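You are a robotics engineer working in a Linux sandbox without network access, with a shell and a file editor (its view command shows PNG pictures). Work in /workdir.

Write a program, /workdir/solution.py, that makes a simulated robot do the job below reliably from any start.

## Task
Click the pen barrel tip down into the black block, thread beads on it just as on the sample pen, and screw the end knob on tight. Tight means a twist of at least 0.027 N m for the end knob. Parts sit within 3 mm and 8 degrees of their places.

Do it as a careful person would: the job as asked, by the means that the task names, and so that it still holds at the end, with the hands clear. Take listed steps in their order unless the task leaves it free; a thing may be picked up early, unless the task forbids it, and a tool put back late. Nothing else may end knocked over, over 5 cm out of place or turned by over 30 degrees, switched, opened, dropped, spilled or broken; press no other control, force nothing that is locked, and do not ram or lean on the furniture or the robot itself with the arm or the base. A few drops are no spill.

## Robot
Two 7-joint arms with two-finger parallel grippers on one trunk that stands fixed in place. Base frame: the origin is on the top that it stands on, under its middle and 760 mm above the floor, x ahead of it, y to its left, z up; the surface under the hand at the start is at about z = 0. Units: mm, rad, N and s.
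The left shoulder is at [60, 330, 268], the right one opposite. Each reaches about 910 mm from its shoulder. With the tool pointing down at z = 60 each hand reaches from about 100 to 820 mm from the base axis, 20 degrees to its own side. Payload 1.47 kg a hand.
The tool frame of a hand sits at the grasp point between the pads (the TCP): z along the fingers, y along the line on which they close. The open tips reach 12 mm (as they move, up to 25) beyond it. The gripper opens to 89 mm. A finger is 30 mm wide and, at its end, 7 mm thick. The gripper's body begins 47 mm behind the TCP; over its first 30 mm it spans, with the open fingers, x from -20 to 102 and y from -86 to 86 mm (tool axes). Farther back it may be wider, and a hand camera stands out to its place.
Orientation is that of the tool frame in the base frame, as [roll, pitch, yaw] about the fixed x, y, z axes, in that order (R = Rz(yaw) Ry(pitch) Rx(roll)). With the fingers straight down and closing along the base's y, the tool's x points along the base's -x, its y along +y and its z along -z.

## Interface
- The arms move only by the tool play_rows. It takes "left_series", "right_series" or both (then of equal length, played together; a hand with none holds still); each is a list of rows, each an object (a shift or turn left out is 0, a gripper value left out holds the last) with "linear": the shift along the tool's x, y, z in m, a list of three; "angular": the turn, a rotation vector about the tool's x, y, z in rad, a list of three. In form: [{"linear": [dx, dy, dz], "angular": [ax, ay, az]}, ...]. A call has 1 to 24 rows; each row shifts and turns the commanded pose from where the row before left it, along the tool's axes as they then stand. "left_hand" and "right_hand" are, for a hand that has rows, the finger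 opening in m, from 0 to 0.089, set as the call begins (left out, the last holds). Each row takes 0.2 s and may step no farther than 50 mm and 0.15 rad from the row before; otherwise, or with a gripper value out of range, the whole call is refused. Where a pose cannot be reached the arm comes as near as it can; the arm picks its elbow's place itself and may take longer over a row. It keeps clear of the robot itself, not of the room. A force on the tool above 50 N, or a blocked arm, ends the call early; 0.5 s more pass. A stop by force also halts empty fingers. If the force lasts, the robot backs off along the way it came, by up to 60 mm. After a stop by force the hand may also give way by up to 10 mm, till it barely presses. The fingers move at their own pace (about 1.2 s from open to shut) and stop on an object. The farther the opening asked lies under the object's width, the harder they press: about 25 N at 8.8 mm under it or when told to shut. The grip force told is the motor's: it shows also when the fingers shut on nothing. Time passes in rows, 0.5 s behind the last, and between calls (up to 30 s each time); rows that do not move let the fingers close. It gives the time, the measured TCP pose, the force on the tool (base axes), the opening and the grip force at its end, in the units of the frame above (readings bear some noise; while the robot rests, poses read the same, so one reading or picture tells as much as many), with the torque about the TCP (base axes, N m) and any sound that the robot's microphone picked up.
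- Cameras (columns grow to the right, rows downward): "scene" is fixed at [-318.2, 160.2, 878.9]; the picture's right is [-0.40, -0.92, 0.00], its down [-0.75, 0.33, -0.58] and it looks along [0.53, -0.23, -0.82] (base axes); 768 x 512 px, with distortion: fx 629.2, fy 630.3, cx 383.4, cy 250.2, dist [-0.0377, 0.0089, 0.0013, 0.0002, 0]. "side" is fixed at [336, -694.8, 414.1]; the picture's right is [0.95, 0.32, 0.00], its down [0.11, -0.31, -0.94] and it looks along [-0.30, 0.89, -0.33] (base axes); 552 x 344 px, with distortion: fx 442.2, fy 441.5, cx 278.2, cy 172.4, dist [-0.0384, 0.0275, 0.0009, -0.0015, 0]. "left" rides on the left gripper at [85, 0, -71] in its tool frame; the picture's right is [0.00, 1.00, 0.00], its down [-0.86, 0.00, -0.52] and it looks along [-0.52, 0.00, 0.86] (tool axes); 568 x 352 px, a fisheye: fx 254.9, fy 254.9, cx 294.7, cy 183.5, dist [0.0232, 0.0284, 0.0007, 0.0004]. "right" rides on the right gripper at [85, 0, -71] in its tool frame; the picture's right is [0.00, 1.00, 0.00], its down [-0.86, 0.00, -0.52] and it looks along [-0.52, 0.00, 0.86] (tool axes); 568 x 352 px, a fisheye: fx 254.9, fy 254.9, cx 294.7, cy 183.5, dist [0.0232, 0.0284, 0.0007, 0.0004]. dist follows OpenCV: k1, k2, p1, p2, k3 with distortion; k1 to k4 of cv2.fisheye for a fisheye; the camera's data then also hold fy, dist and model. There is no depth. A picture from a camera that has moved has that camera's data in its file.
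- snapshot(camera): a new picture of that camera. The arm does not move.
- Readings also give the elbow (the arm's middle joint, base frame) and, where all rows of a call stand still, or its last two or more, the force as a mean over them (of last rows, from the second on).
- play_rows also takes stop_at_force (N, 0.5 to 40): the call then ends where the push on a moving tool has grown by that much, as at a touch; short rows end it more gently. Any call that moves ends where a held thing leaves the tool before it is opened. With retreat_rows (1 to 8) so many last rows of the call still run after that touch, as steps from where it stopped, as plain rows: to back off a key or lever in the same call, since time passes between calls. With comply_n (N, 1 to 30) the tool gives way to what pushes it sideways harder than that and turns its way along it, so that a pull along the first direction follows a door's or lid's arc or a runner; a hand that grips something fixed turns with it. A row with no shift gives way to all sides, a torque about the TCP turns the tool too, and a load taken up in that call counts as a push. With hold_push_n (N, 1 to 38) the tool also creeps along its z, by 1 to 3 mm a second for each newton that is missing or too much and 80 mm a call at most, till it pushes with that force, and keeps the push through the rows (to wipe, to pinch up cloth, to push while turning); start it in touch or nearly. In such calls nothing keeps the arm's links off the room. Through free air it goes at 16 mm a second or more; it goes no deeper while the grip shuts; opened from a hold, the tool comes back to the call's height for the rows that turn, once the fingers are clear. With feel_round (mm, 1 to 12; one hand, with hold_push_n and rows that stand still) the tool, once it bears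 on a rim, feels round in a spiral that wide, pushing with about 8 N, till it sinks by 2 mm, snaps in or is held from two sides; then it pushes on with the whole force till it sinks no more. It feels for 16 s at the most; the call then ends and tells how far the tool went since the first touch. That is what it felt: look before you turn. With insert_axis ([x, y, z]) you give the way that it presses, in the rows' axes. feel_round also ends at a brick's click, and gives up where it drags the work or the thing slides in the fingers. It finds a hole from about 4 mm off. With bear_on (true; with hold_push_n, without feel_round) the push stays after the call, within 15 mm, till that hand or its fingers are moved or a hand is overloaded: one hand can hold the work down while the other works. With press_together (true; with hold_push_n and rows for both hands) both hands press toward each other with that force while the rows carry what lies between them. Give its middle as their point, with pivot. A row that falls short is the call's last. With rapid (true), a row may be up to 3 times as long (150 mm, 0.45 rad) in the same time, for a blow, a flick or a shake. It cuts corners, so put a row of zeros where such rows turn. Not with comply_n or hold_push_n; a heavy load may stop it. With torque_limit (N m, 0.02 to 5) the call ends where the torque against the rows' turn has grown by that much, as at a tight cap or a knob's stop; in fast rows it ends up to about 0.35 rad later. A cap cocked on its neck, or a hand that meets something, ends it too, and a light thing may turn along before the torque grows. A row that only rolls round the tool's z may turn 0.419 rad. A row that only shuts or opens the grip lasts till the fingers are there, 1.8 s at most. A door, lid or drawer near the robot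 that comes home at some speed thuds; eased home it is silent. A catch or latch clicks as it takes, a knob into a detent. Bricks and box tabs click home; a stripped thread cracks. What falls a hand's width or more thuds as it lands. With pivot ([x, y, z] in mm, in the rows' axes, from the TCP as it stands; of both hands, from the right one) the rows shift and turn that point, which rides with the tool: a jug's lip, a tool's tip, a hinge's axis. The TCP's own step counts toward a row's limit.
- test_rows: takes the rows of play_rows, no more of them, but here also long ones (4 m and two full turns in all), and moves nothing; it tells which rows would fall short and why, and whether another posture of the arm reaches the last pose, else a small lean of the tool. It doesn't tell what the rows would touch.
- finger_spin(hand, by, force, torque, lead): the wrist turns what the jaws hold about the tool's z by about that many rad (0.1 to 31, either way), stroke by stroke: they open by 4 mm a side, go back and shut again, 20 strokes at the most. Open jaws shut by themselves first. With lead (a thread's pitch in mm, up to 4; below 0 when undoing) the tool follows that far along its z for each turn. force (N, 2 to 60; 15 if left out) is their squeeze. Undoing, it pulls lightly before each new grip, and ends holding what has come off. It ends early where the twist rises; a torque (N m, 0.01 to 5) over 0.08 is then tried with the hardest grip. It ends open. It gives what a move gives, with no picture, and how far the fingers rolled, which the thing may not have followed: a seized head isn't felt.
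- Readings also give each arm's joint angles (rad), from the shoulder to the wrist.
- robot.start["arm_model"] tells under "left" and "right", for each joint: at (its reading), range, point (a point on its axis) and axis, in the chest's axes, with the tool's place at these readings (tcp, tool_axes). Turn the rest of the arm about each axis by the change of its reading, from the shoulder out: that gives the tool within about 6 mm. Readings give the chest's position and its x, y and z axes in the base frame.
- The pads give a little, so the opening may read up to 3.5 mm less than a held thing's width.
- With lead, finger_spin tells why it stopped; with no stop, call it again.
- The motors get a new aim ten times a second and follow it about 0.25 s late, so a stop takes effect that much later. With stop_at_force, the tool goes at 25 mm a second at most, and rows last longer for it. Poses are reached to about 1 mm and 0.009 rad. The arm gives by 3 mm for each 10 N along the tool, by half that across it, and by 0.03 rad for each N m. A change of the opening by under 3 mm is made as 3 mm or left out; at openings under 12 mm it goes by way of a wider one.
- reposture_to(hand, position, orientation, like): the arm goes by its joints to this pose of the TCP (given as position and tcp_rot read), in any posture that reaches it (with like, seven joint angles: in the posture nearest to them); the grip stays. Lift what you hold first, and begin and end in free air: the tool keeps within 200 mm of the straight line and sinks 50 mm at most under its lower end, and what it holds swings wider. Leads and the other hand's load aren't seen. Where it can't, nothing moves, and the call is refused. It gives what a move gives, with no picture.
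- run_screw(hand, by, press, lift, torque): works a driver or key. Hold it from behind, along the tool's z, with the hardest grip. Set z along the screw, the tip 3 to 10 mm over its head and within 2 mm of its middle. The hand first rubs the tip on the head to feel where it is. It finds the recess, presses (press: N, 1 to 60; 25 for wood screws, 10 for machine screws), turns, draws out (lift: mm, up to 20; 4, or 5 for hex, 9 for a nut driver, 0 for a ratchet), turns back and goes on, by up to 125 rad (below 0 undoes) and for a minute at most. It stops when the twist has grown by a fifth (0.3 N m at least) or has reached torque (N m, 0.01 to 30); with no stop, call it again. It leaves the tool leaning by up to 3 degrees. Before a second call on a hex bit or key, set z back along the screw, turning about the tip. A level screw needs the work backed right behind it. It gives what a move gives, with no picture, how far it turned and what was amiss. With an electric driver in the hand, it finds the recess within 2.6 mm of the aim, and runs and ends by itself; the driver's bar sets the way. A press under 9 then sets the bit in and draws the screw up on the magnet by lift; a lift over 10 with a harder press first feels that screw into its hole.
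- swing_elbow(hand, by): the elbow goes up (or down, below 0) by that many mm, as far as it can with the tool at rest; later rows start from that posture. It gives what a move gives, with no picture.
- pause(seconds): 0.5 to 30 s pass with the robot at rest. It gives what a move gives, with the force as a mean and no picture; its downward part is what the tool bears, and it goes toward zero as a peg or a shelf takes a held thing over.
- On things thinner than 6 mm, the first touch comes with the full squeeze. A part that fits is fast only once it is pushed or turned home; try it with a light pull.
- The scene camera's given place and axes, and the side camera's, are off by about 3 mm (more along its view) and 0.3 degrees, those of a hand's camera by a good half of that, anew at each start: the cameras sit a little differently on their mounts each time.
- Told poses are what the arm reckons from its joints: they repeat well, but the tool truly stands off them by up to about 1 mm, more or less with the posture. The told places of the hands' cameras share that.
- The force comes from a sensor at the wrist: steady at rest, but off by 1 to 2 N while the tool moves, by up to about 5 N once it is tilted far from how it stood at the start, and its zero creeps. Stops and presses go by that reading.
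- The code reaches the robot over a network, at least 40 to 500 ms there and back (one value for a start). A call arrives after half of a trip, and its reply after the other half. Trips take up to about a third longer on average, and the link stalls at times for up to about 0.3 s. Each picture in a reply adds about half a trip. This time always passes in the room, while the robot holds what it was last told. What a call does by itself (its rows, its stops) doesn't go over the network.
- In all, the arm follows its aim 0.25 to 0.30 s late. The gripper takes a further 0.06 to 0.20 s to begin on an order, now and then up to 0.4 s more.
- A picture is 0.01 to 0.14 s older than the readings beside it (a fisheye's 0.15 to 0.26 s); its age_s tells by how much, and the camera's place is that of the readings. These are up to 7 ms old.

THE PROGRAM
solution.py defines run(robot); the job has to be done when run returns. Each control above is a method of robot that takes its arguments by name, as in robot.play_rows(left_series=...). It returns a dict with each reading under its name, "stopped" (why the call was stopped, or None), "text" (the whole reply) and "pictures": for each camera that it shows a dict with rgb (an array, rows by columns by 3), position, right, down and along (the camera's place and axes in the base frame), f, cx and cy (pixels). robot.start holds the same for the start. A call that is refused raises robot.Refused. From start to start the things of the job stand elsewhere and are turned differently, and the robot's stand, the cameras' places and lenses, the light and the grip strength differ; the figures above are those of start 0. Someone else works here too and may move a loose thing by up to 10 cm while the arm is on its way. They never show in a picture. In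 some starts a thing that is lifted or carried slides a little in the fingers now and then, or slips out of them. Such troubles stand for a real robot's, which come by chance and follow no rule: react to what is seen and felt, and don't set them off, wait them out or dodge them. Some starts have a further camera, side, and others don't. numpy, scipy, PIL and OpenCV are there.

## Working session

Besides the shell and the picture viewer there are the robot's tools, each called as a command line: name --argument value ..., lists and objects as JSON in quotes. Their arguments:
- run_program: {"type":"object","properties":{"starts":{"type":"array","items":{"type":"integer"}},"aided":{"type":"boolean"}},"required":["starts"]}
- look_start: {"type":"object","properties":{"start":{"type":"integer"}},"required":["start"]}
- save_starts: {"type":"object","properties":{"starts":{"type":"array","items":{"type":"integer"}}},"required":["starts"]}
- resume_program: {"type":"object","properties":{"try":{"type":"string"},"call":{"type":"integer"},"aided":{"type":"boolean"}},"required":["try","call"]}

Start 0 reads:
time_s: 0.0
left_position: [330.4, 489.2, 355.1]
left_tcp_rot: [3.141, 0.002, -3.14]
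left_force: [0.0, 0.0, 0.0]
left_moment: [0.0, 0.0, 0.0]
left_finger_gap: 88.8
left_finger_force: 0.1
left_joint angles: [-0.771, -0.562, 0.171, 2.182, 0.091, 1.517, 2.51]
left_elbow: [-14.1, 245.0, 542.9]
right_position: [500.5, 36.4, 264.1]
right_tcp_rot: [-3.141, 0.002, -3.141]
right_force: [0.0, 0.0, 0.0]
right_moment: [0.0, 0.0, 0.0]
right_finger_gap: 88.8
right_finger_force: 0.0
right_joint angles: [0.517, 0.342, 0.218, 1.506, -0.075, 1.302, -2.4]
right_elbow: [182.3, -248.0, 527.1]
chest position: [-0.1, -0.0, 268.0]
chest axes: [[1.0, 0.0, 0.0], [0.0, 1.0, 0.0], [0.0, 0.0, 1.0]]
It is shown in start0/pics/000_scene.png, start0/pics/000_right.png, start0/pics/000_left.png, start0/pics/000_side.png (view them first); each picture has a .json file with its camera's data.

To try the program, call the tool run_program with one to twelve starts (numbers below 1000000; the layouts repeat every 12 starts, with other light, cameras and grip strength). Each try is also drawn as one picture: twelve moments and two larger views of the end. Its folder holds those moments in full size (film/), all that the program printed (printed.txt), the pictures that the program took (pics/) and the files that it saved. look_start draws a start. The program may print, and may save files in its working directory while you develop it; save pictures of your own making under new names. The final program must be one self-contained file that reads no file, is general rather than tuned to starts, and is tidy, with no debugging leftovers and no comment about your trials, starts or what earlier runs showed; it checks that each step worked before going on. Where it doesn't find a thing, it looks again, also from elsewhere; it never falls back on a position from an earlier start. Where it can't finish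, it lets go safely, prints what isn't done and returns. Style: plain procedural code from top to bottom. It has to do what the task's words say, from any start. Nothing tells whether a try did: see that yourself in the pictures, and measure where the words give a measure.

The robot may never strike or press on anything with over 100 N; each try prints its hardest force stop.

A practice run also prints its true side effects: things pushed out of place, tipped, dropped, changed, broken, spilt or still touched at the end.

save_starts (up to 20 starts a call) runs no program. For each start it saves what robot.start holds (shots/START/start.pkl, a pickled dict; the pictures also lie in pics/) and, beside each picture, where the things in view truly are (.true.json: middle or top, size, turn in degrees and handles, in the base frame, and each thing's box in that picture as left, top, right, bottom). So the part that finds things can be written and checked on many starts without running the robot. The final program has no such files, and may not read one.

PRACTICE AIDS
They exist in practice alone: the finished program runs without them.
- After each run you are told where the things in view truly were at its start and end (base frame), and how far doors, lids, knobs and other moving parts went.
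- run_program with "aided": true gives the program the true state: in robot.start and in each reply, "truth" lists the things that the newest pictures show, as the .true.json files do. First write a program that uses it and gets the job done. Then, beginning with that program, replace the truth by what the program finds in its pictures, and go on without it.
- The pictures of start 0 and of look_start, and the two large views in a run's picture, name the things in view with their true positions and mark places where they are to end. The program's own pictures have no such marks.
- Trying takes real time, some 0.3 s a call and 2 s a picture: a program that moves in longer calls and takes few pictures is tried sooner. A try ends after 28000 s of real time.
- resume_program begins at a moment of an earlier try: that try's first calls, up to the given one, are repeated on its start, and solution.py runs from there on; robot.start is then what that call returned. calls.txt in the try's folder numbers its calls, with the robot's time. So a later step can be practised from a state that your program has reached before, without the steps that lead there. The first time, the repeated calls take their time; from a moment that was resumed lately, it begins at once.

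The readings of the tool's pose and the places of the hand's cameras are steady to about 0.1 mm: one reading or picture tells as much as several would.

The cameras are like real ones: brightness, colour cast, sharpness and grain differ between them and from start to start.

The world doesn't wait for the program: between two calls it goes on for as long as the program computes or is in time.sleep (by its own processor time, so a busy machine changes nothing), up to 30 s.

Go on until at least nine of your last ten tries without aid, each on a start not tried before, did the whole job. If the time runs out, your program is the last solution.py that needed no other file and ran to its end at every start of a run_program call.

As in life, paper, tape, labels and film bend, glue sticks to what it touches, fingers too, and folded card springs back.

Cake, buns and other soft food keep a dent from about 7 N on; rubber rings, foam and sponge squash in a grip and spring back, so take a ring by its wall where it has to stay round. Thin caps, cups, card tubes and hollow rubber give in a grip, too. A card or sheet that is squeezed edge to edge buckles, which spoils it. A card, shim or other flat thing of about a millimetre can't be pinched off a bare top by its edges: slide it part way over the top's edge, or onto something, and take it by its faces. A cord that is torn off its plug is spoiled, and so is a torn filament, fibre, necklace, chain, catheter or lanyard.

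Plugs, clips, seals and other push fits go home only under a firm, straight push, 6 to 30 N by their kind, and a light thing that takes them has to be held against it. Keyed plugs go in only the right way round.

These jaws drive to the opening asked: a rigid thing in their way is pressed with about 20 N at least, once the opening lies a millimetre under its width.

```bash
cd /workdir; ls -laR . | head -50; for f in start0/pics/*.json; do echo $f; cat $f; echo; done; nproc; free -g; python3 -c "import cv2, scipy, numpy; print(cv2.__version__, scipy.__version__, numpy.__version__)"
```

```text
.:
total 16
drwxr-xr-x  4 agent agent 4096 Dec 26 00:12 .
drwxr-xr-x 22 root  root  4096 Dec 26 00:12 ..
drwxr-xr-x  2 agent agent 4096 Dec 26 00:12 pics
drwxr-xr-x  3 agent agent 4096 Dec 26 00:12 start0

./pics:
total 8
drwxr-xr-x 2 agent agent 4096 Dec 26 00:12 .
drwxr-xr-x 4 agent agent 4096 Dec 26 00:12 ..

./start0:
total 12
drwxr-xr-x 3 agent agent 4096 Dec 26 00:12 .
drwxr-xr-x 4 agent agent 4096 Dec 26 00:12 ..
drwxr-xr-x 2 agent agent 4096 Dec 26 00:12 pics

./start0/pics:
total 1548
drwxr-xr-x 2 agent agent   4096 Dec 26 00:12 .
drwxr-xr-x 3 agent agent   4096 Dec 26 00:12 ..
-rw-r--r-- 1 agent agent    267 Jan  1  1970 000_left.json
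-rw-r--r-- 1 agent agent 310164 Jan  1  1970 000_left.png
-rw-r--r-- 1 agent agent    264 Jan  1  1970 000_right.json
-rw-r--r-- 1 agent agent 317874 Jan  1  1970 000_right.png
-rw-r--r-- 1 agent agent    273 Jan  1  1970 000_scene.json
-rw-r--r-- 1 agent agent 613832 Jan  1  1970 000_scene.png
-rw-r--r-- 1 agent agent    274 Jan  1  1970 000_side.json
-rw-r--r-- 1 agent agent 313968 Jan  1  1970 000_side.png
start0/pics/000_left.json
{"position": [246.7, 489.6, 425.6], "right": [-0.0013, 1.0, 0.0007], "down": [0.8554, 0.0007, 0.5178], "along": [0.5178, 0.0012, -0.8554], "f": 254.9, "cx": 294.7, "cy": 183.5, "fy": 254.9, "dist": [0.0232, 0.0284, 0.0007, 0.0004], "model": "fisheye", "age_s": 0.199}
start0/pics/000_right.json
{"position": [414.8, 37.1, 334.1], "right": [0.0001, 1.0, 0.0017], "down": [0.8554, -0.001, 0.5181], "along": [0.5181, 0.0015, -0.8554], "f": 254.9, "cx": 294.7, "cy": 183.5, "fy": 254.9, "dist": [0.0232, 0.0284, 0.0007, 0.0004], "model": "fisheye", "age_s": 0.23}
start0/pics/000_scene.json
{"position": [-318.2, 160.2, 878.9], "right": [-0.401, -0.9161, 0.0], "down": [-0.7467, 0.3268, -0.5794], "along": [0.5308, -0.2323, -0.8151], "f": 629.2, "cx": 383.4, "cy": 250.2, "fy": 630.3, "dist": [-0.0377, 0.0089, 0.0013, 0.0002, 0], "model": "radial", "age_s": 0.03}
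start0/pics/000_side.json
{"position": [336.0, -694.8, 414.1], "right": [0.9465, 0.3227, 0.0], "down": [0.1059, -0.3105, -0.9446], "along": [-0.3048, 0.8941, -0.3281], "f": 442.2, "cx": 278.2, "cy": 172.4, "fy": 441.5, "dist": [-0.0384, 0.0275, 0.0009, -0.0015, 0], "model": "radial", "age_s": 0.044}
2
               total        used        free      shared  buff/cache   available
Mem:               3           0           3           0           0           3
Swap:              0           0           0
4.12.0 1.16.1 2.3.5
```

View /workdir/start0/pics/000_scene.png

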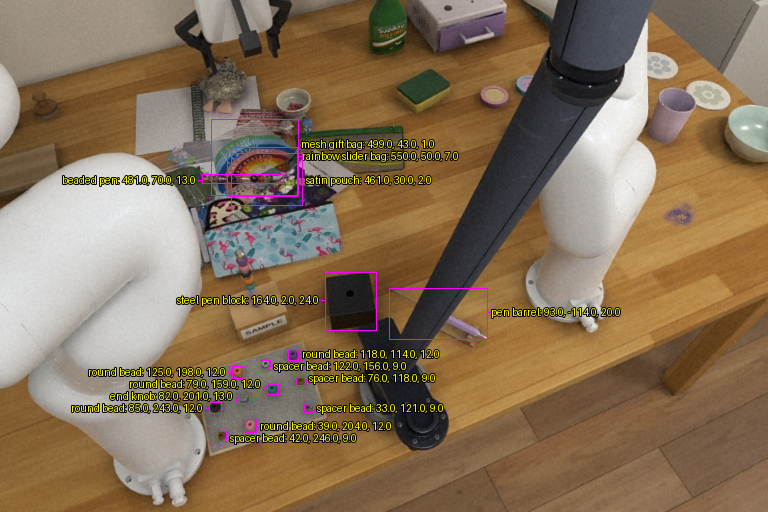

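View /workdir/start0/pics/000_right.png

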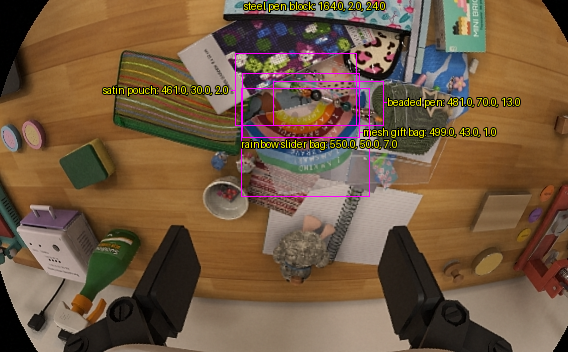

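View /workdir/start0/pics/000_left.png

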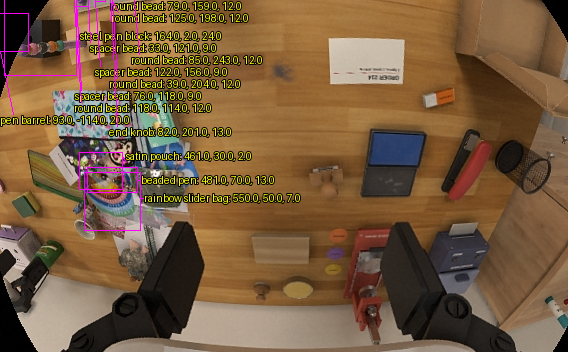

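View /workdir/start0/pics/000_side.png

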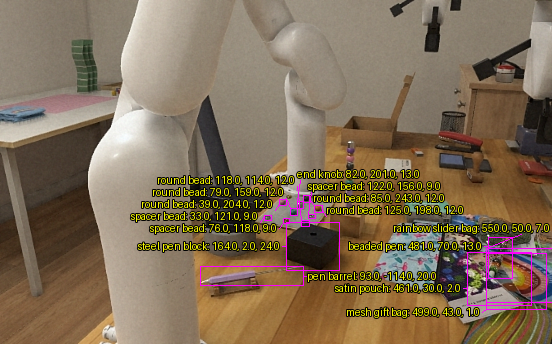

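save_starts --starts '[0,1,2,3,4,5,6,7,8,9,10,11,12,13,14,15,16,17,18,19]'

```text
shots/0: start.pkl, pics/000_scene.true.json, pics/000_right.true.json, pics/000_left.true.json, pics/000_side.true.json
shots/1: start.pkl, pics/000_scene.true.json, pics/000_right.true.json, pics/000_left.true.json, pics/000_side.true.json
shots/2: start.pkl, pics/000_scene.true.json, pics/000_right.true.json, pics/000_left.true.json, pics/000_side.true.json
shots/3: start.pkl, pics/000_scene.true.json, pics/000_right.true.json, pics/000_left.true.json, pics/000_side.true.json
shots/4: start.pkl, pics/000_scene.true.json, pics/000_right.true.json, pics/000_left.true.json, pics/000_side.true.json
shots/5: start.pkl, pics/000_scene.true.json, pics/000_right.true.json, pics/000_left.true.json, pics/000_side.true.json
shots/6: start.pkl, pics/000_scene.true.json, pics/000_right.true.json, pics/000_left.true.json, pics/000_side.true.json
shots/7: start.pkl, pics/000_scene.true.json, pics/000_right.true.json, pics/000_left.true.json, pics/000_side.true.json
shots/8: start.pkl, pics/000_scene.true.json, pics/000_right.true.json, pics/000_left.true.json, pics/000_side.true.json
shots/9: start.pkl, pics/000_scene.true.json, pics/000_right.true.json, pics/000_left.true.json, pics/000_side.true.json
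shots/10: start.pkl, pics/000_scene.true.json, pics/000_right.true.json, pics/000_left.true.json, pics/000_side.true.json
shots/11: start.pkl, pics/000_scene.true.json, pics/000_right.true.json, pics/000_left.true.json, pics/000_side.true.json
shots/12: start.pkl, pics/000_scene.true.json, pics/000_right.true.json, pics/000_left.true.json, pics/000_side.true.json
shots/13: start.pkl, pics/000_scene.true.json, pics/000_right.true.json, pics/000_left.true.json, pics/000_side.true.json
shots/14: start.pkl, pics/000_scene.true.json, pics/000_right.true.json, pics/000_left.true.json, pics/000_side.true.json
shots/15: start.pkl, pics/000_scene.true.json, pics/000_right.true.json, pics/000_left.true.json, pics/000_side.true.json
shots/16: start.pkl, pics/000_scene.true.json, pics/000_right.true.json, pics/000_left.true.json, pics/000_side.true.json
shots/17: start.pkl, pics/000_scene.true.json, pics/000_right.true.json, pics/000_left.true.json, pics/000_side.true.json
shots/18: start.pkl, pics/000_scene.true.json, pics/000_right.true.json, pics/000_left.true.json, pics/000_side.true.json
shots/19: start.pkl, pics/000_scene.true.json, pics/000_right.true.json, pics/000_left.true.json, pics/000_side.true.json
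```

```bash
cd /workdir; ls shots/0 shots/0/pics; cat shots/0/pics/000_scene.true.json; python3 -c "
import pickle
d=pickle.load(open('shots/0/start.pkl','rb'))
for k,v in d.items():
    if k=='pictures':
        for c,p in v.items(): print(c,{a:(b if a!='rgb' else b.shape) for a,b in p.items()})
    else: print(k,v)
"
```

```text
shots/0:
pics
start.pkl

shots/0/pics:
000_left.json
000_left.png
000_left.true.json
000_right.json
000_right.png
000_right.true.json
000_scene.json
000_scene.png
000_scene.true.json
000_side.json
000_side.png
000_side.true.json
{"time_s": 0.0, "things": [{"name": "steel pen block", "centre": [164.0, 2.0, 24.0], "size": [70.0, 70.0, 48.0], "yaw": -104.0, "tilt": 0, "foot_top_z": [0.0, 48.0], "box": [325, 272, 376, 330]}, {"name": "round bead", "centre": [79.0, 159.0, 12.0], "size": [16.0, 16.0, 11.0], "yaw": -94.0, "tilt": 0, "foot_top_z": [6.0, 17.0], "box": [267, 384, 278, 394]}, {"name": "spacer bead", "centre": [42.0, 246.0, 9.0], "size": [13.0, 13.0, 6.0], "yaw": -94.0, "tilt": 0, "foot_top_z": [6.0, 12.0], "box": [217, 431, 226, 441]}, {"name": "round bead", "centre": [125.0, 198.0, 12.0], "size": [16.0, 16.0, 11.0], "yaw": -94.0, "tilt": 0, "foot_top_z": [6.0, 17.0], "box": [232, 366, 243, 378]}, {"name": "spacer bead", "centre": [33.0, 121.0, 9.0], "size": [13.0, 13.0, 6.0], "yaw": -94.0, "tilt": 0, "foot_top_z": [6.0, 12.0], "box": [304, 403, 313, 412]}, {"name": "round bead", "centre": [85.0, 243.0, 12.0], "size": [16.0, 16.0, 11.0], "yaw": -94.0, "tilt": 0, "foot_top_z": [6.0, 17.0], "box": [209, 402, 221, 413]}, {"name": "spacer bead", "centre": [122.0, 156.0, 9.0], "size": [13.0, 13.0, 6.0], "yaw": -94.0, "tilt": 0, "foot_top_z": [6.0, 12.0], "box": [261, 360, 270, 369]}, {"name": "round bead", "centre": [39.0, 204.0, 12.0], "size":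 [16.0, 16.0, 11.0], "yaw": -94.0, "tilt": 0, "foot_top_z": [6.0, 17.0], "box": [245, 419, 256, 432]}, {"name": "spacer bead", "centre": [76.0, 118.0, 9.0], "size": [13.0, 13.0, 6.0], "yaw": -94.0, "tilt": 0, "foot_top_z": [6.0, 12.0], "box": [296, 377, 305, 385]}, {"name": "round bead", "centre": [118.0, 114.0, 12.0], "size": [16.0, 16.0, 11.0], "yaw": -94.0, "tilt": 0, "foot_top_z": [6.0, 17.0], "box": [288, 349, 298, 360]}, {"name": "pen barrel", "centre": [93.0, -114.0, 20.0], "size": [11.0, 13.0, 171.0], "yaw": -144.0, "tilt": 90, "foot_top_z": [14.0, 25.0], "box": [389, 288, 487, 339]}, {"name": "end knob", "centre": [82.0, 201.0, 13.0], "size": [13.0, 13.0, 13.0], "yaw": -94.0, "tilt": 0, "foot_top_z": [6.0, 19.0], "box": [239, 393, 249, 403]}, {"name": "beaded pen", "centre": [481.0, 70.0, 13.0], "size": [174.0, 19.0, 15.0], "yaw": -108.0, "tilt": 20, "foot_top_z": [-5.0, 32.0], "box": [202, 174, 283, 183]}, {"name": "mesh gift bag", "centre": [499.0, 43.0, 1.0], "size": [158.0, 101.0, 2.0], "yaw": -90.0, "tilt": 0, "foot_top_z": [0.0, 2.0], "box": [227, 147, 297, 196]}, {"name": "rainbow slider bag", "centre": [550.0, 50.0, 7.0], "size": [164.0, 160.0, 12.0], "yaw": -90.0, "tilt": 0, "foot_top_z": [1.0, 14.0], "box": [211, 119, 298, 195]}, {"name": "satin pouch", "centre": [461.0, 30.0, 2.0], "size": [171.0, 128.0, 4.0], "yaw": -90.0, "tilt": 0, "foot_top_z": [0.0, 4.0], "box": [231, 153, 302, 205]}]}stopped None
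text time_s: 0.0
left_position: [330.4, 489.2, 355.1]
left_tcp_rot: [3.141, 0.002, -3.14]
left_force: [0.0, 0.0, 0.0]
left_moment: [0.0, 0.0, 0.0]
left_finger_gap: 88.8
left_finger_force: 0.1
left_joint angles: [-0.771, -0.562, 0.171, 2.182, 0.091, 1.517, 2.51]
left_elbow: [-14.1, 245.0, 542.9]
right_position: [500.5, 36.4, 264.1]
right_tcp_rot: [-3.141, 0.002, -3.141]
right_force: [0.0, 0.0, 0.0]
right_moment: [0.0, 0.0, 0.0]
right_finger_gap: 88.8
right_finger_force: 0.0
right_joint angles: [0.517, 0.342, 0.218, 1.506, -0.075, 1.302, -2.4]
right_elbow: [182.3, -248.0, 527.1]
chest position: [-0.1, -0.0, 268.0]
chest axes: [[1.0, 0.0, 0.0], [0.0, 1.0, 0.0], [0.0, 0.0, 1.0]]
time_s 0.0
left_position [330.4, 489.2, 355.1]
left_tcp_rot [3.141, 0.002, -3.14]
left_force [0.0, 0.0, 0.0]
left_moment [0.0, 0.0, 0.0]
left_finger_gap 88.8
left_finger_force 0.1
left_joint angles [-0.771, -0.562, 0.171, 2.182, 0.091, 1.517, 2.51]
left_elbow [-14.1, 245.0, 542.9]
right_position [500.5, 36.4, 264.1]
right_tcp_rot [-3.141, 0.002, -3.141]
right_force [0.0, 0.0, 0.0]
right_moment [0.0, 0.0, 0.0]
right_finger_gap 88.8
right_finger_force 0.0
right_joint angles [0.517, 0.342, 0.218, 1.506, -0.075, 1.302, -2.4]
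right_elbow [182.3, -248.0, 527.1]
chest position [-0.1, -0.0, 268.0]
chest axes [[1.0, 0.0, 0.0], [0.0, 1.0, 0.0], [0.0, 0.0, 1.0]]
scene {'position': array([-318.2,  160.2,  878.9]), 'right': array([-0.401 , -0.9161,  0.    ]), 'down': array([-0.7467,  0.3268, -0.5794]), 'along': array([ 0.5308, -0.2323, -0.8151]), 'f': 629.2, 'cx': 383.4, 'cy': 250.2, 'fy': 630.3, 'dist': array([-0.0377,  0.0089,  0.0013,  0.0002,  0.    ]), 'model': 'radial', 'age_s': 0.03, 'rgb': (512, 768, 3)}
right {'position': array([414.8,  37.1, 334.1]), 'right': array([1.0e-04, 1.0e+00, 1.7e-03]), 'down': array([ 0.8554, -0.001 ,  0.5181]), 'along': array([ 0.5181,  0.0015, -0.8554]), 'f': 254.9, 'cx': 294.7, 'cy': 183.5, 'fy': 254.9, 'dist': array([0.0232, 0.0284, 0.0007, 0.0004]), 'model': 'fisheye', 'age_s': 0.23, 'rgb': (352, 568, 3)}
left {'position': array([246.7, 489.6, 425.6]), 'right': array([-1.3e-03,  1.0e+00,  7.0e-04]), 'down': array([8.554e-01, 7.000e-04, 5.178e-01]), 'along': array([ 0.5178,  0.0012, -0.8554]), 'f': 254.9, 'cx': 294.7, 'cy': 183.5, 'fy': 254.9, 'dist': array([0.0232, 0.0284, 0.0007, 0.0004]), 'model': 'fisheye', 'age_s': 0.199, 'rgb': (352, 568, 3)}
side {'position': array([ 336. , -694.8,  414.1]), 'right': array([0.9465, 0.3227, 0.    ]), 'down': array([ 0.1059, -0.3105, -0.9446]), 'along': array([-0.3048,  0.8941, -0.3281]), 'f': 442.2, 'cx': 278.2, 'cy': 172.4, 'fy': 441.5, 'dist': array([-0.0384,  0.0275,  0.0009, -0.0015,  0.    ]), 'model': 'radial', 'age_s': 0.044, 'rgb': (344, 552, 3)}
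arm_model {'left': {'at': [-0.77231, -0.56235, 0.17052, 2.18114, 0.09146, 1.51582, 2.51048], 'range': [[-3.05433, 3.05433], [-2.02458, 2.05949], [-3.05433, 3.05433], [-0.05236, 3.15905], [-3.05433, 3.05433], [-1.65806, 3.10669], [-3.05433, 3.05433]], 'point': [[60.0, 330.0, 0.0], [60.0, 330.0, 0.0], [-51.9, 221.0, 247.9], [-14.3, 245.2, 275.5], [269.0, 444.2, 334.0], [269.0, 444.2, 334.0], [330.4, 489.1, 237.0]], 'axis': [[0.0, 0.0, -1.0], [-0.6978, 0.7163, 0.0], [0.382, 0.3721, -0.846], [-0.5849, 0.8061, 0.0904], [-0.8053, -0.5904, 0.0543], [-0.5913, 0.8065, -0.0007], [-0.0009, 0.0002, 1.0]], 'slides': [False, False, False, False, False, False, False], 'tcp': [330.5, 489.1, 87.2], 'tool_axes': [[-1.0, -0.0016, -0.0009], [-0.0016, 1.0, -0.0002], [0.0009, -0.0002, -1.0]]}, 'right': {'at': [0.51679, 0.34156, 0.21747, 1.5057, -0.07522, 1.30132, -2.40018], 'range': [[-3.05433, 3.05433], [-2.02458, 2.05949], [-3.05433, 3.05433], [-0.05236, 3.15905], [-3.05433, 3.05433], [-1.65806, 3.10669], [-3.05433, 3.05433]], 'point': [[60.0, -330.0, 0.0], [60.0, -330.0, 0.0], [145.3, -281.5, 276.1], [181.7, -247.8, 258.9], [444.2, -15.1, 242.7], [444.2, -15.1, 242.7], [500.3, 36.4, 145.8]], 'axis': [[0.0, 0.0, 1.0], [-0.4941, 0.8694, 0.0], [0.2912, 0.1655, 0.9422], [-0.6592, 0.7485, 0.0723], [0.7108, 0.6516, -0.265], [-0.6758, 0.7371, -0.0002], [0.001, 0.0007, -1.0]], 'slides': [False, False, False, False, False, False, False], 'tcp': [500.4, 36.5, -4.0], 'tool_axes': [[-1.0, -0.0005, -0.001], [-0.0005, 1.0, 0.0007], [0.001, 0.0007, -1.0]]}}
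```

```bash
cd /workdir; cat > mont.py <<'E'
import sys, cv2, numpy as np
def mont(files, cols, out, scale=1):
    ims=[cv2.imread(f) if isinstance(f,str) else f for f in files]
    ims=[cv2.resize(i,None,fx=scale,fy=scale,interpolation=cv2.INTER_CUBIC if scale>1 else cv2.INTER_AREA) for i in ims]
    h=max(i.shape[0] for i in ims); w=max(i.shape[1] for i in ims)
    rows=(len(ims)+cols-1)//cols
    M=np.zeros((rows*h,cols*w,3),np.uint8)
    for k,i in enumerate(ims):
        M[k//cols*h:k//cols*h+i.shape[0],k%cols*w:k%cols*w+i.shape[1]]=i
    cv2.imwrite(out,M)
if __name__=='__main__':
    mont(sys.argv[4:],int(sys.argv[2]),sys.argv[1],float(sys.argv[3]))
E
mkdir -p v; python3 mont.py v/a.png 2 1 shots/{0,1,2,3,4,5}/pics/000_scene.png; python3 mont.py v/b.png 2 1 shots/{6,7,8,9,10,11}/pics/000_scene.png
python3 - <<'E'
import json,pickle
for s in range(20):
    t=json.load(open(f'shots/{s}/pics/000_scene.true.json'))['things']
    d=pickle.load(open(f'shots/{s}/start.pkl','rb'))
    print(s, list(d['pictures']), d['left_position'],d['right_position'],d['pictures']['scene']['position'], d['chest position'], d['arm_model']['left']['point'][0], d['arm_model']['right']['point'][0])
    if s<13:
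      for x in t:
        if 'bead' in x['name'] and x['name']!='beaded pen': continue
        if 'bag' in x['name'] or 'pouch' in x['name']: continue
        print('   ',x['name'],x['centre'],x['size'],x['yaw'],x['tilt'])
      print('   ',[(x['name'][:5],x['centre'][:2],x['size'][0],x['size'][2]) for x in t if 'bead' in x['name'] and x['name']!='beaded pen'])
E
```

```text
0 ['scene', 'right', 'left', 'side'] [330.4, 489.2, 355.1] [500.5, 36.4, 264.1] [-318.2  160.2  878.9] [-0.1, -0.0, 268.0] [60.0, 330.0, 0.0] [60.0, -330.0, 0.0]
    steel pen block [164.0, 2.0, 24.0] [70.0, 70.0, 48.0] -104.0 0
    pen barrel [93.0, -114.0, 20.0] [11.0, 13.0, 171.0] -144.0 90
    end knob [82.0, 201.0, 13.0] [13.0, 13.0, 13.0] -94.0 0
    beaded pen [481.0, 70.0, 13.0] [174.0, 19.0, 15.0] -108.0 20
    [('round', [79.0, 159.0], 16.0, 11.0), ('space', [42.0, 246.0], 13.0, 6.0), ('round', [125.0, 198.0], 16.0, 11.0), ('space', [33.0, 121.0], 13.0, 6.0), ('round', [85.0, 243.0], 16.0, 11.0), ('space', [122.0, 156.0], 13.0, 6.0), ('round', [39.0, 204.0], 16.0, 11.0), ('space', [76.0, 118.0], 13.0, 6.0), ('round', [118.0, 114.0], 16.0, 11.0)]
1 ['scene', 'right', 'left', 'side'] [358.1, 556.0, 365.3] [390.0, 36.4, 358.4] [-582.7  161.7  683.3] [0.1, -0.1, 268.1] [60.0, 330.0, 0.0] [60.0, -330.0, 0.0]
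    steel pen block [103.0, 18.0, 24.0] [70.0, 70.0, 48.0] -94.0 0
    pen barrel [90.0, -115.0, 20.0] [11.0, 13.0, 171.0] 179.0 90
    end knob [83.0, 191.0, 13.0] [13.0, 13.0, 13.0] -87.0 0
    sample pen [202.0, 140.0, 100.0] [15.0, 15.0, 179.0] -90.0 1
    gem painting kit [417.0, 11.0, 10.0] [247.0, 168.0, 20.0] -90.0 0
    beaded pen [481.0, 70.0, 13.0] [174.0, 19.0, 15.0] -108.0 20
    [('round', [85.0, 149.0], 16.0, 11.0), ('space', [39.0, 231.0], 13.0, 6.0), ('round', [126.0, 193.0], 16.0, 11.0), ('space', [44.0, 105.0], 13.0, 6.0), ('round', [82.0, 233.0], 16.0, 11.0), ('space', [128.0, 151.0], 13.0, 6.0), ('round', [40.0, 189.0], 16.0, 11.0), ('space', [87.0, 107.0], 13.0, 6.0), ('round', [130.0, 109.0], 16.0, 11.0)]
2 ['scene', 'right', 'left', 'side'] [404.4, 497.4, 292.9] [388.9, 44.8, 310.6] [-704.1 -107.9  379.2] [-0.0, 0.1, 268.0] [60.0, 330.0, 0.0] [60.0, -330.0, 0.0]
    steel pen block [90.0, -77.0, 24.0] [70.0, 70.0, 48.0] -90.0 0
    pen barrel [79.0, -187.0, 20.0] [11.0, 13.0, 171.0] -160.0 90
    end knob [26.0, 172.0, 13.0] [13.0, 13.0, 13.0] -95.0 0
    rubber stamp [430.0, 500.0, 39.0] [62.0, 30.0, 78.0] -80.0 0
    beaded pen [431.0, 20.0, 13.0] [174.0, 19.0, 15.0] -108.0 20
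    wrapped leopard purse [352.0, 88.0, 12.0] [121.0, 120.0, 23.0] -90.0 0
    [('round', [22.0, 130.0], 16.0, 11.0), ('space', [-13.0, 218.0], 13.0, 6.0), ('round', [69.0, 168.0], 16.0, 11.0), ('space', [-24.0, 92.0], 13.0, 6.0), ('round', [30.0, 214.0], 16.0, 11.0), ('space', [65.0, 126.0], 13.0, 6.0), ('round', [-17.0, 176.0], 16.0, 11.0), ('space', [19.0, 88.0], 13.0, 6.0), ('round', [61.0, 84.0], 16.0, 11.0)]
3 ['scene', 'right', 'left', 'side'] [441.9, 499.5, 298.6] [386.3, 63.1, 355.7] [-631.7  -58.1  675.1] [-0.0, -0.2, 268.0] [60.0, 330.0, 0.0] [60.0, -330.0, 0.0]
    steel pen block [103.0, -61.0, 24.0] [70.0, 70.0, 48.0] -74.0 0
    pen barrel [-39.0, -155.0, 20.0] [11.0, 13.0, 171.0] 147.0 90
    end knob [20.0, 177.0, 13.0] [13.0, 13.0, 13.0] -91.0 0
    rubber stamp [430.0, 500.0, 39.0] [62.0, 30.0, 78.0] -80.0 0
    ink pad [410.0, 630.0, 8.0] [110.0, 144.0, 16.0] -90.0 0
    badge blank [590.0, 540.0, 3.0] [38.0, 38.0, 6.0] -90.0 0
    sample pen [152.0, 90.0, 100.0] [15.0, 15.0, 179.0] -90.0 1
    [('round', [19.0, 135.0], 16.0, 11.0), ('space', [-23.0, 219.0], 13.0, 6.0), ('round', [63.0, 176.0], 16.0, 11.0), ('space', [-25.0, 93.0], 13.0, 6.0), ('round', [20.0, 219.0], 16.0, 11.0), ('space', [62.0, 134.0], 13.0, 6.0), ('round', [-23.0, 177.0], 16.0, 11.0), ('space', [18.0, 93.0], 13.0, 6.0), ('round', [61.0, 92.0], 16.0, 11.0)]
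4 ['scene', 'right', 'left', 'side'] [362.2, 548.1, 365.0] [389.4, 37.2, 332.0] [-438.5   68.7  867.5] [0.0, -0.0, 268.1] [60.0, 330.0, 0.0] [60.0, -330.0, 0.0]
    steel pen block [159.0, -9.0, 24.0] [70.0, 70.0, 48.0] -110.0 0
    pen barrel [90.0, -124.0, 20.0] [11.0, 13.0, 171.0] 148.0 90
    end knob [45.0, 190.0, 13.0] [13.0, 13.0, 13.0] -72.0 0
    sample pen [202.0, 140.0, 100.0] [15.0, 15.0, 179.0] -90.0 1
    gem painting kit [417.0, 11.0, 10.0] [247.0, 168.0, 20.0] -90.0 0
    beaded pen [481.0, 70.0, 13.0] [174.0, 19.0, 15.0] -108.0 20
    [('round', [59.0, 150.0], 16.0, 11.0), ('space', [-9.0, 216.0], 13.0, 6.0), ('round', [86.0, 203.0], 16.0, 11.0), ('space', [31.0, 96.0], 13.0, 6.0), ('round', [32.0, 230.0], 16.0, 11.0), ('space', [100.0, 163.0], 13.0, 6.0), ('round', [5.0, 176.0], 16.0, 11.0), ('space', [72.0, 110.0], 13.0, 6.0), ('round', [113.0, 124.0], 16.0, 11.0)]
5 ['scene', 'right', 'left', 'side'] [401.3, 499.1, 338.6] [387.6, 53.6, 303.6] [-509.9  -38.1  803.5] [0.1, 0.1, 268.0] [60.0, 330.0, 0.0] [60.0, -330.0, 0.0]
    steel pen block [107.0, -65.0, 24.0] [70.0, 70.0, 48.0] -107.0 0
    pen barrel [40.0, -167.0, 20.0] [11.0, 13.0, 171.0] -164.0 90
    end knob [8.0, 173.0, 13.0] [13.0, 13.0, 13.0] -93.0 0
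    beaded pen [431.0, 20.0, 13.0] [174.0, 19.0, 15.0] -108.0 20
    wrapped leopard purse [352.0, 88.0, 12.0] [121.0, 120.0, 23.0] -90.0 0
    sample pen [152.0, 90.0, 100.0] [15.0, 15.0, 179.0] -90.0 1
    [('round', [6.0, 131.0], 16.0, 11.0), ('space', [-33.0, 217.0], 13.0, 6.0), ('round', [51.0, 171.0], 16.0, 11.0), ('space', [-39.0, 92.0], 13.0, 6.0), ('round', [10.0, 215.0], 16.0, 11.0), ('space', [49.0, 129.0], 13.0, 6.0), ('round', [-35.0, 175.0], 16.0, 11.0), ('space', [4.0, 89.0], 13.0, 6.0), ('round', [47.0, 87.0], 16.0, 11.0)]
6 ['scene', 'right', 'left', 'side'] [438.5, 500.3, 340.8] [389.6, 41.7, 333.7] [-490.6  251.4  767. ] [-0.1, -0.1, 267.8] [60.0, 330.0, 0.0] [60.0, -330.0, 0.0]
    steel pen block [108.0, 11.0, 24.0] [70.0, 70.0, 48.0] -89.0 0
    pen barrel [142.0, -113.0, 20.0] [11.0, 13.0, 171.0] 155.0 90
    end knob [63.0, 196.0, 13.0] [13.0, 13.0, 13.0] -101.0 0
    sample pen [202.0, 140.0, 100.0] [15.0, 15.0, 179.0] -90.0 1
    rubber stamp [480.0, 550.0, 39.0] [62.0, 30.0, 78.0] -80.0 0
    gem painting kit [417.0, 11.0, 10.0] [247.0, 168.0, 20.0] -90.0 0
    [('round', [55.0, 155.0], 16.0, 11.0), ('space', [29.0, 245.0], 13.0, 6.0), ('round', [105.0, 187.0], 16.0, 11.0), ('space', [4.0, 122.0], 13.0, 6.0), ('round', [71.0, 237.0], 16.0, 11.0), ('space', [97.0, 146.0], 13.0, 6.0), ('round', [21.0, 204.0], 16.0, 11.0), ('space', [47.0, 113.0], 13.0, 6.0), ('round', [89.0, 105.0], 16.0, 11.0)]
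7 ['scene', 'right', 'left', 'side'] [348.3, 538.0, 346.4] [462.7, 17.3, 277.5] [-609.7  188.   527.2] [0.0, -0.1, 268.2] [60.0, 330.0, 0.0] [60.0, -330.0, 0.0]
    steel pen block [166.0, 9.0, 24.0] [70.0, 70.0, 48.0] -105.0 0
    pen barrel [43.0, -113.0, 20.0] [11.0, 13.0, 171.0] 160.0 90
    end knob [13.0, 180.0, 13.0] [13.0, 13.0, 13.0] -82.0 0
    beaded pen [481.0, 70.0, 13.0] [174.0, 19.0, 15.0] -108.0 20
    gem painting kit [417.0, 11.0, 10.0] [247.0, 168.0, 20.0] -90.0 0
    [('round', [19.0, 138.0], 16.0, 11.0), ('space', [-35.0, 215.0], 13.0, 6.0), ('round', [56.0, 185.0], 16.0, 11.0), ('space', [-18.0, 91.0], 13.0, 6.0), ('round', [7.0, 221.0], 16.0, 11.0), ('space', [61.0, 144.0], 13.0, 6.0), ('round', [-30.0, 174.0], 16.0, 11.0), ('space', [24.0, 96.0], 13.0, 6.0), ('round', [67.0, 102.0], 16.0, 11.0)]
8 ['scene', 'right', 'left', 'side'] [372.6, 521.1, 340.4] [389.2, 35.2, 291.8] [-681.6  283.1  425. ] [-0.1, -0.0, 268.1] [60.0, 330.0, 0.0] [60.0, -330.0, 0.0]
    steel pen block [139.0, 5.0, 24.0] [70.0, 70.0, 48.0] -119.0 0
    pen barrel [40.0, -93.0, 20.0] [11.0, 13.0, 171.0] -176.0 90
    end knob [31.0, 180.0, 13.0] [13.0, 13.0, 13.0] -86.0 0
    sample pen [202.0, 140.0, 100.0] [15.0, 15.0, 179.0] -90.0 1
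    gem painting kit [417.0, 11.0, 10.0] [247.0, 168.0, 20.0] -90.0 0
    beaded pen [481.0, 70.0, 13.0] [174.0, 19.0, 15.0] -108.0 20
    [('round', [34.0, 138.0], 16.0, 11.0), ('space', [-15.0, 218.0], 13.0, 6.0), ('round', [74.0, 183.0], 16.0, 11.0), ('space', [-5.0, 93.0], 13.0, 6.0), ('round', [28.0, 222.0], 16.0, 11.0), ('space', [77.0, 141.0], 13.0, 6.0), ('round', [-12.0, 177.0], 16.0, 11.0), ('space', [37.0, 96.0], 13.0, 6.0), ('round', [80.0, 100.0], 16.0, 11.0)]
9 ['scene', 'right', 'left', 'side'] [357.7, 556.4, 365.0] [389.3, 40.3, 358.7] [-701.8  208.2  471.5] [-0.0, 0.2, 268.1] [60.0, 330.0, 0.0] [60.0, -330.0, 0.0]
    steel pen block [168.0, -3.0, 24.0] [70.0, 70.0, 48.0] -99.0 0
    pen barrel [129.0, -106.0, 20.0] [11.0, 13.0, 171.0] 177.0 90
    end knob [51.0, 177.0, 13.0] [13.0, 13.0, 13.0] -76.0 0
    sample pen [202.0, 140.0, 100.0] [15.0, 15.0, 179.0] -90.0 1
    gem painting kit [417.0, 11.0, 10.0] [247.0, 168.0, 20.0] -90.0 0
    [('round', [61.0, 136.0], 16.0, 11.0), ('space', [-1.0, 207.0], 13.0, 6.0), ('round', [92.0, 187.0], 16.0, 11.0), ('space', [29.0, 85.0], 13.0, 6.0), ('round', [40.0, 218.0], 16.0, 11.0), ('space', [103.0, 147.0], 13.0, 6.0), ('round', [9.0, 167.0], 16.0, 11.0), ('space', [71.0, 96.0], 13.0, 6.0), ('round', [113.0, 106.0], 16.0, 11.0)]
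10 ['scene', 'right', 'left', 'side'] [374.3, 520.1, 308.1] [462.1, 31.2, 285.2] [-469.   -32.7  754.8] [0.1, -0.1, 268.1] [60.0, 330.0, 0.0] [60.0, -330.0, 0.0]
    steel pen block [143.0, -21.0, 24.0] [70.0, 70.0, 48.0] -102.0 0
    pen barrel [111.0, -119.0, 20.0] [11.0, 13.0, 171.0] -162.0 90
    end knob [28.0, 179.0, 13.0] [13.0, 13.0, 13.0] -78.0 0
    beaded pen [481.0, 70.0, 13.0] [174.0, 19.0, 15.0] -108.0 20
    gem painting kit [417.0, 11.0, 10.0] [247.0, 168.0, 20.0] -90.0 0
    [('round', [36.0, 138.0], 16.0, 11.0), ('space', [-23.0, 212.0], 13.0, 6.0), ('round', [70.0, 188.0], 16.0, 11.0), ('space', [3.0, 88.0], 13.0, 6.0), ('round', [19.0, 220.0], 16.0, 11.0), ('space', [79.0, 147.0], 13.0, 6.0), ('round', [-14.0, 171.0], 16.0, 11.0), ('space', [45.0, 97.0], 13.0, 6.0), ('round', [87.0, 106.0], 16.0, 11.0)]
11 ['scene', 'right', 'left', 'side'] [394.2, 505.0, 275.9] [461.8, 25.7, 337.4] [-620.2  206.4  434. ] [-0.0, -0.0, 268.1] [60.0, 330.0, 0.0] [60.0, -330.0, 0.0]
    steel pen block [163.0, 11.0, 24.0] [70.0, 70.0, 48.0] -101.0 0
    pen barrel [54.0, -120.0, 20.0] [11.0, 13.0, 171.0] -174.0 90
    end knob [30.0, 191.0, 13.0] [13.0, 13.0, 13.0] -83.0 0
    rubber stamp [480.0, 550.0, 39.0] [62.0, 30.0, 78.0] -80.0 0
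    order card [270.0, 610.0, 0.0] [127.0, 76.0, 0.0] -86.0 0
    ink pad [460.0, 680.0, 8.0] [110.0, 144.0, 16.0] -90.0 0
    beaded pen [481.0, 70.0, 13.0] [174.0, 19.0, 15.0] -108.0 20
    [('round', [35.0, 149.0], 16.0, 11.0), ('space', [-18.0, 227.0], 13.0, 6.0), ('round', [73.0, 196.0], 16.0, 11.0), ('space', [-3.0, 102.0], 13.0, 6.0), ('round', [25.0, 232.0], 16.0, 11.0), ('space', [78.0, 154.0], 13.0, 6.0), ('round', [-13.0, 186.0], 16.0, 11.0), ('space', [40.0, 107.0], 13.0, 6.0), ('round', [83.0, 112.0], 16.0, 11.0)]
12 ['scene', 'right', 'left', 'side'] [404.1, 497.5, 293.4] [385.0, 71.3, 362.3] [ 383.3 -550.   666.8] [0.0, -0.1, 267.9] [60.0, 330.0, 0.0] [60.0, -330.0, 0.0]
    steel pen block [164.0, 2.0, 24.0] [70.0, 70.0, 48.0] -104.0 0
    pen barrel [93.0, -114.0, 20.0] [11.0, 13.0, 171.0] -144.0 90
    end knob [82.0, 201.0, 13.0] [13.0, 13.0, 13.0] -94.0 0
    rubber stamp [480.0, 550.0, 39.0] [62.0, 30.0, 78.0] -80.0 0
    sample pen [202.0, 140.0, 100.0] [15.0, 15.0, 179.0] -90.0 1
    order card [270.0, 610.0, 0.0] [127.0, 76.0, 0.0] -86.0 0
    ink pad [460.0, 680.0, 8.0] [110.0, 144.0, 16.0] -90.0 0
    [('round', [79.0, 159.0], 16.0, 11.0), ('space', [42.0, 246.0], 13.0, 6.0), ('round', [125.0, 198.0], 16.0, 11.0), ('space', [33.0, 121.0], 13.0, 6.0), ('round', [85.0, 243.0], 16.0, 11.0), ('space', [122.0, 156.0], 13.0, 6.0), ('round', [39.0, 204.0], 16.0, 11.0), ('space', [76.0, 117.0], 13.0, 6.0), ('round', [118.0, 114.0], 16.0, 11.0)]
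13 ['scene', 'right', 'left', 'side'] [418.5, 461.6, 261.4] [389.3, 40.8, 306.3] [-638.4  268.7  444.8] [0.2, -0.1, 268.1] [60.0, 330.0, 0.0] [60.0, -330.0, 0.0]
14 ['scene', 'right', 'left', 'side'] [340.7, 500.3, 302.0] [389.1, 45.0, 338.3] [-704.1  -77.4  407.5] [0.0, -0.0, 268.0] [60.0, 330.0, 0.0] [60.0, -330.0, 0.0]
15 ['scene', 'right', 'left', 'side'] [428.8, 449.7, 265.4] [523.0, 19.9, 283.2] [-610.7 -100.7  523.9] [-0.0, -0.0, 267.9] [60.0, 330.0, 0.0] [60.0, -330.0, 0.0]
16 ['scene', 'right', 'left', 'side'] [379.1, 500.7, 361.6] [390.6, 24.6, 359.8] [-464.3  454.4  751.7] [-0.0, -0.1, 267.8] [60.0, 330.0, 0.0] [60.0, -330.0, 0.0]
17 ['scene', 'right', 'left', 'side'] [385.7, 511.7, 320.8] [388.3, 49.8, 279.5] [-391.4   37.2  924.5] [0.0, -0.1, 268.2] [60.0, 330.0, 0.0] [60.0, -330.0, 0.0]
18 ['scene', 'right', 'left', 'side'] [399.8, 520.5, 284.0] [462.3, 20.8, 291.7] [-677.7  129.7  350.9] [-0.0, -0.2, 268.0] [60.0, 330.0, 0.0] [60.0, -330.0, 0.0]
19 ['scene', 'right', 'left', 'side'] [373.4, 444.3, 311.8] [462.7, 7.2, 269.2] [-550.7  434.3  368. ] [-0.0, 0.2, 268.1] [60.0, 330.0, 0.0] [60.0, -330.0, 0.0]
```

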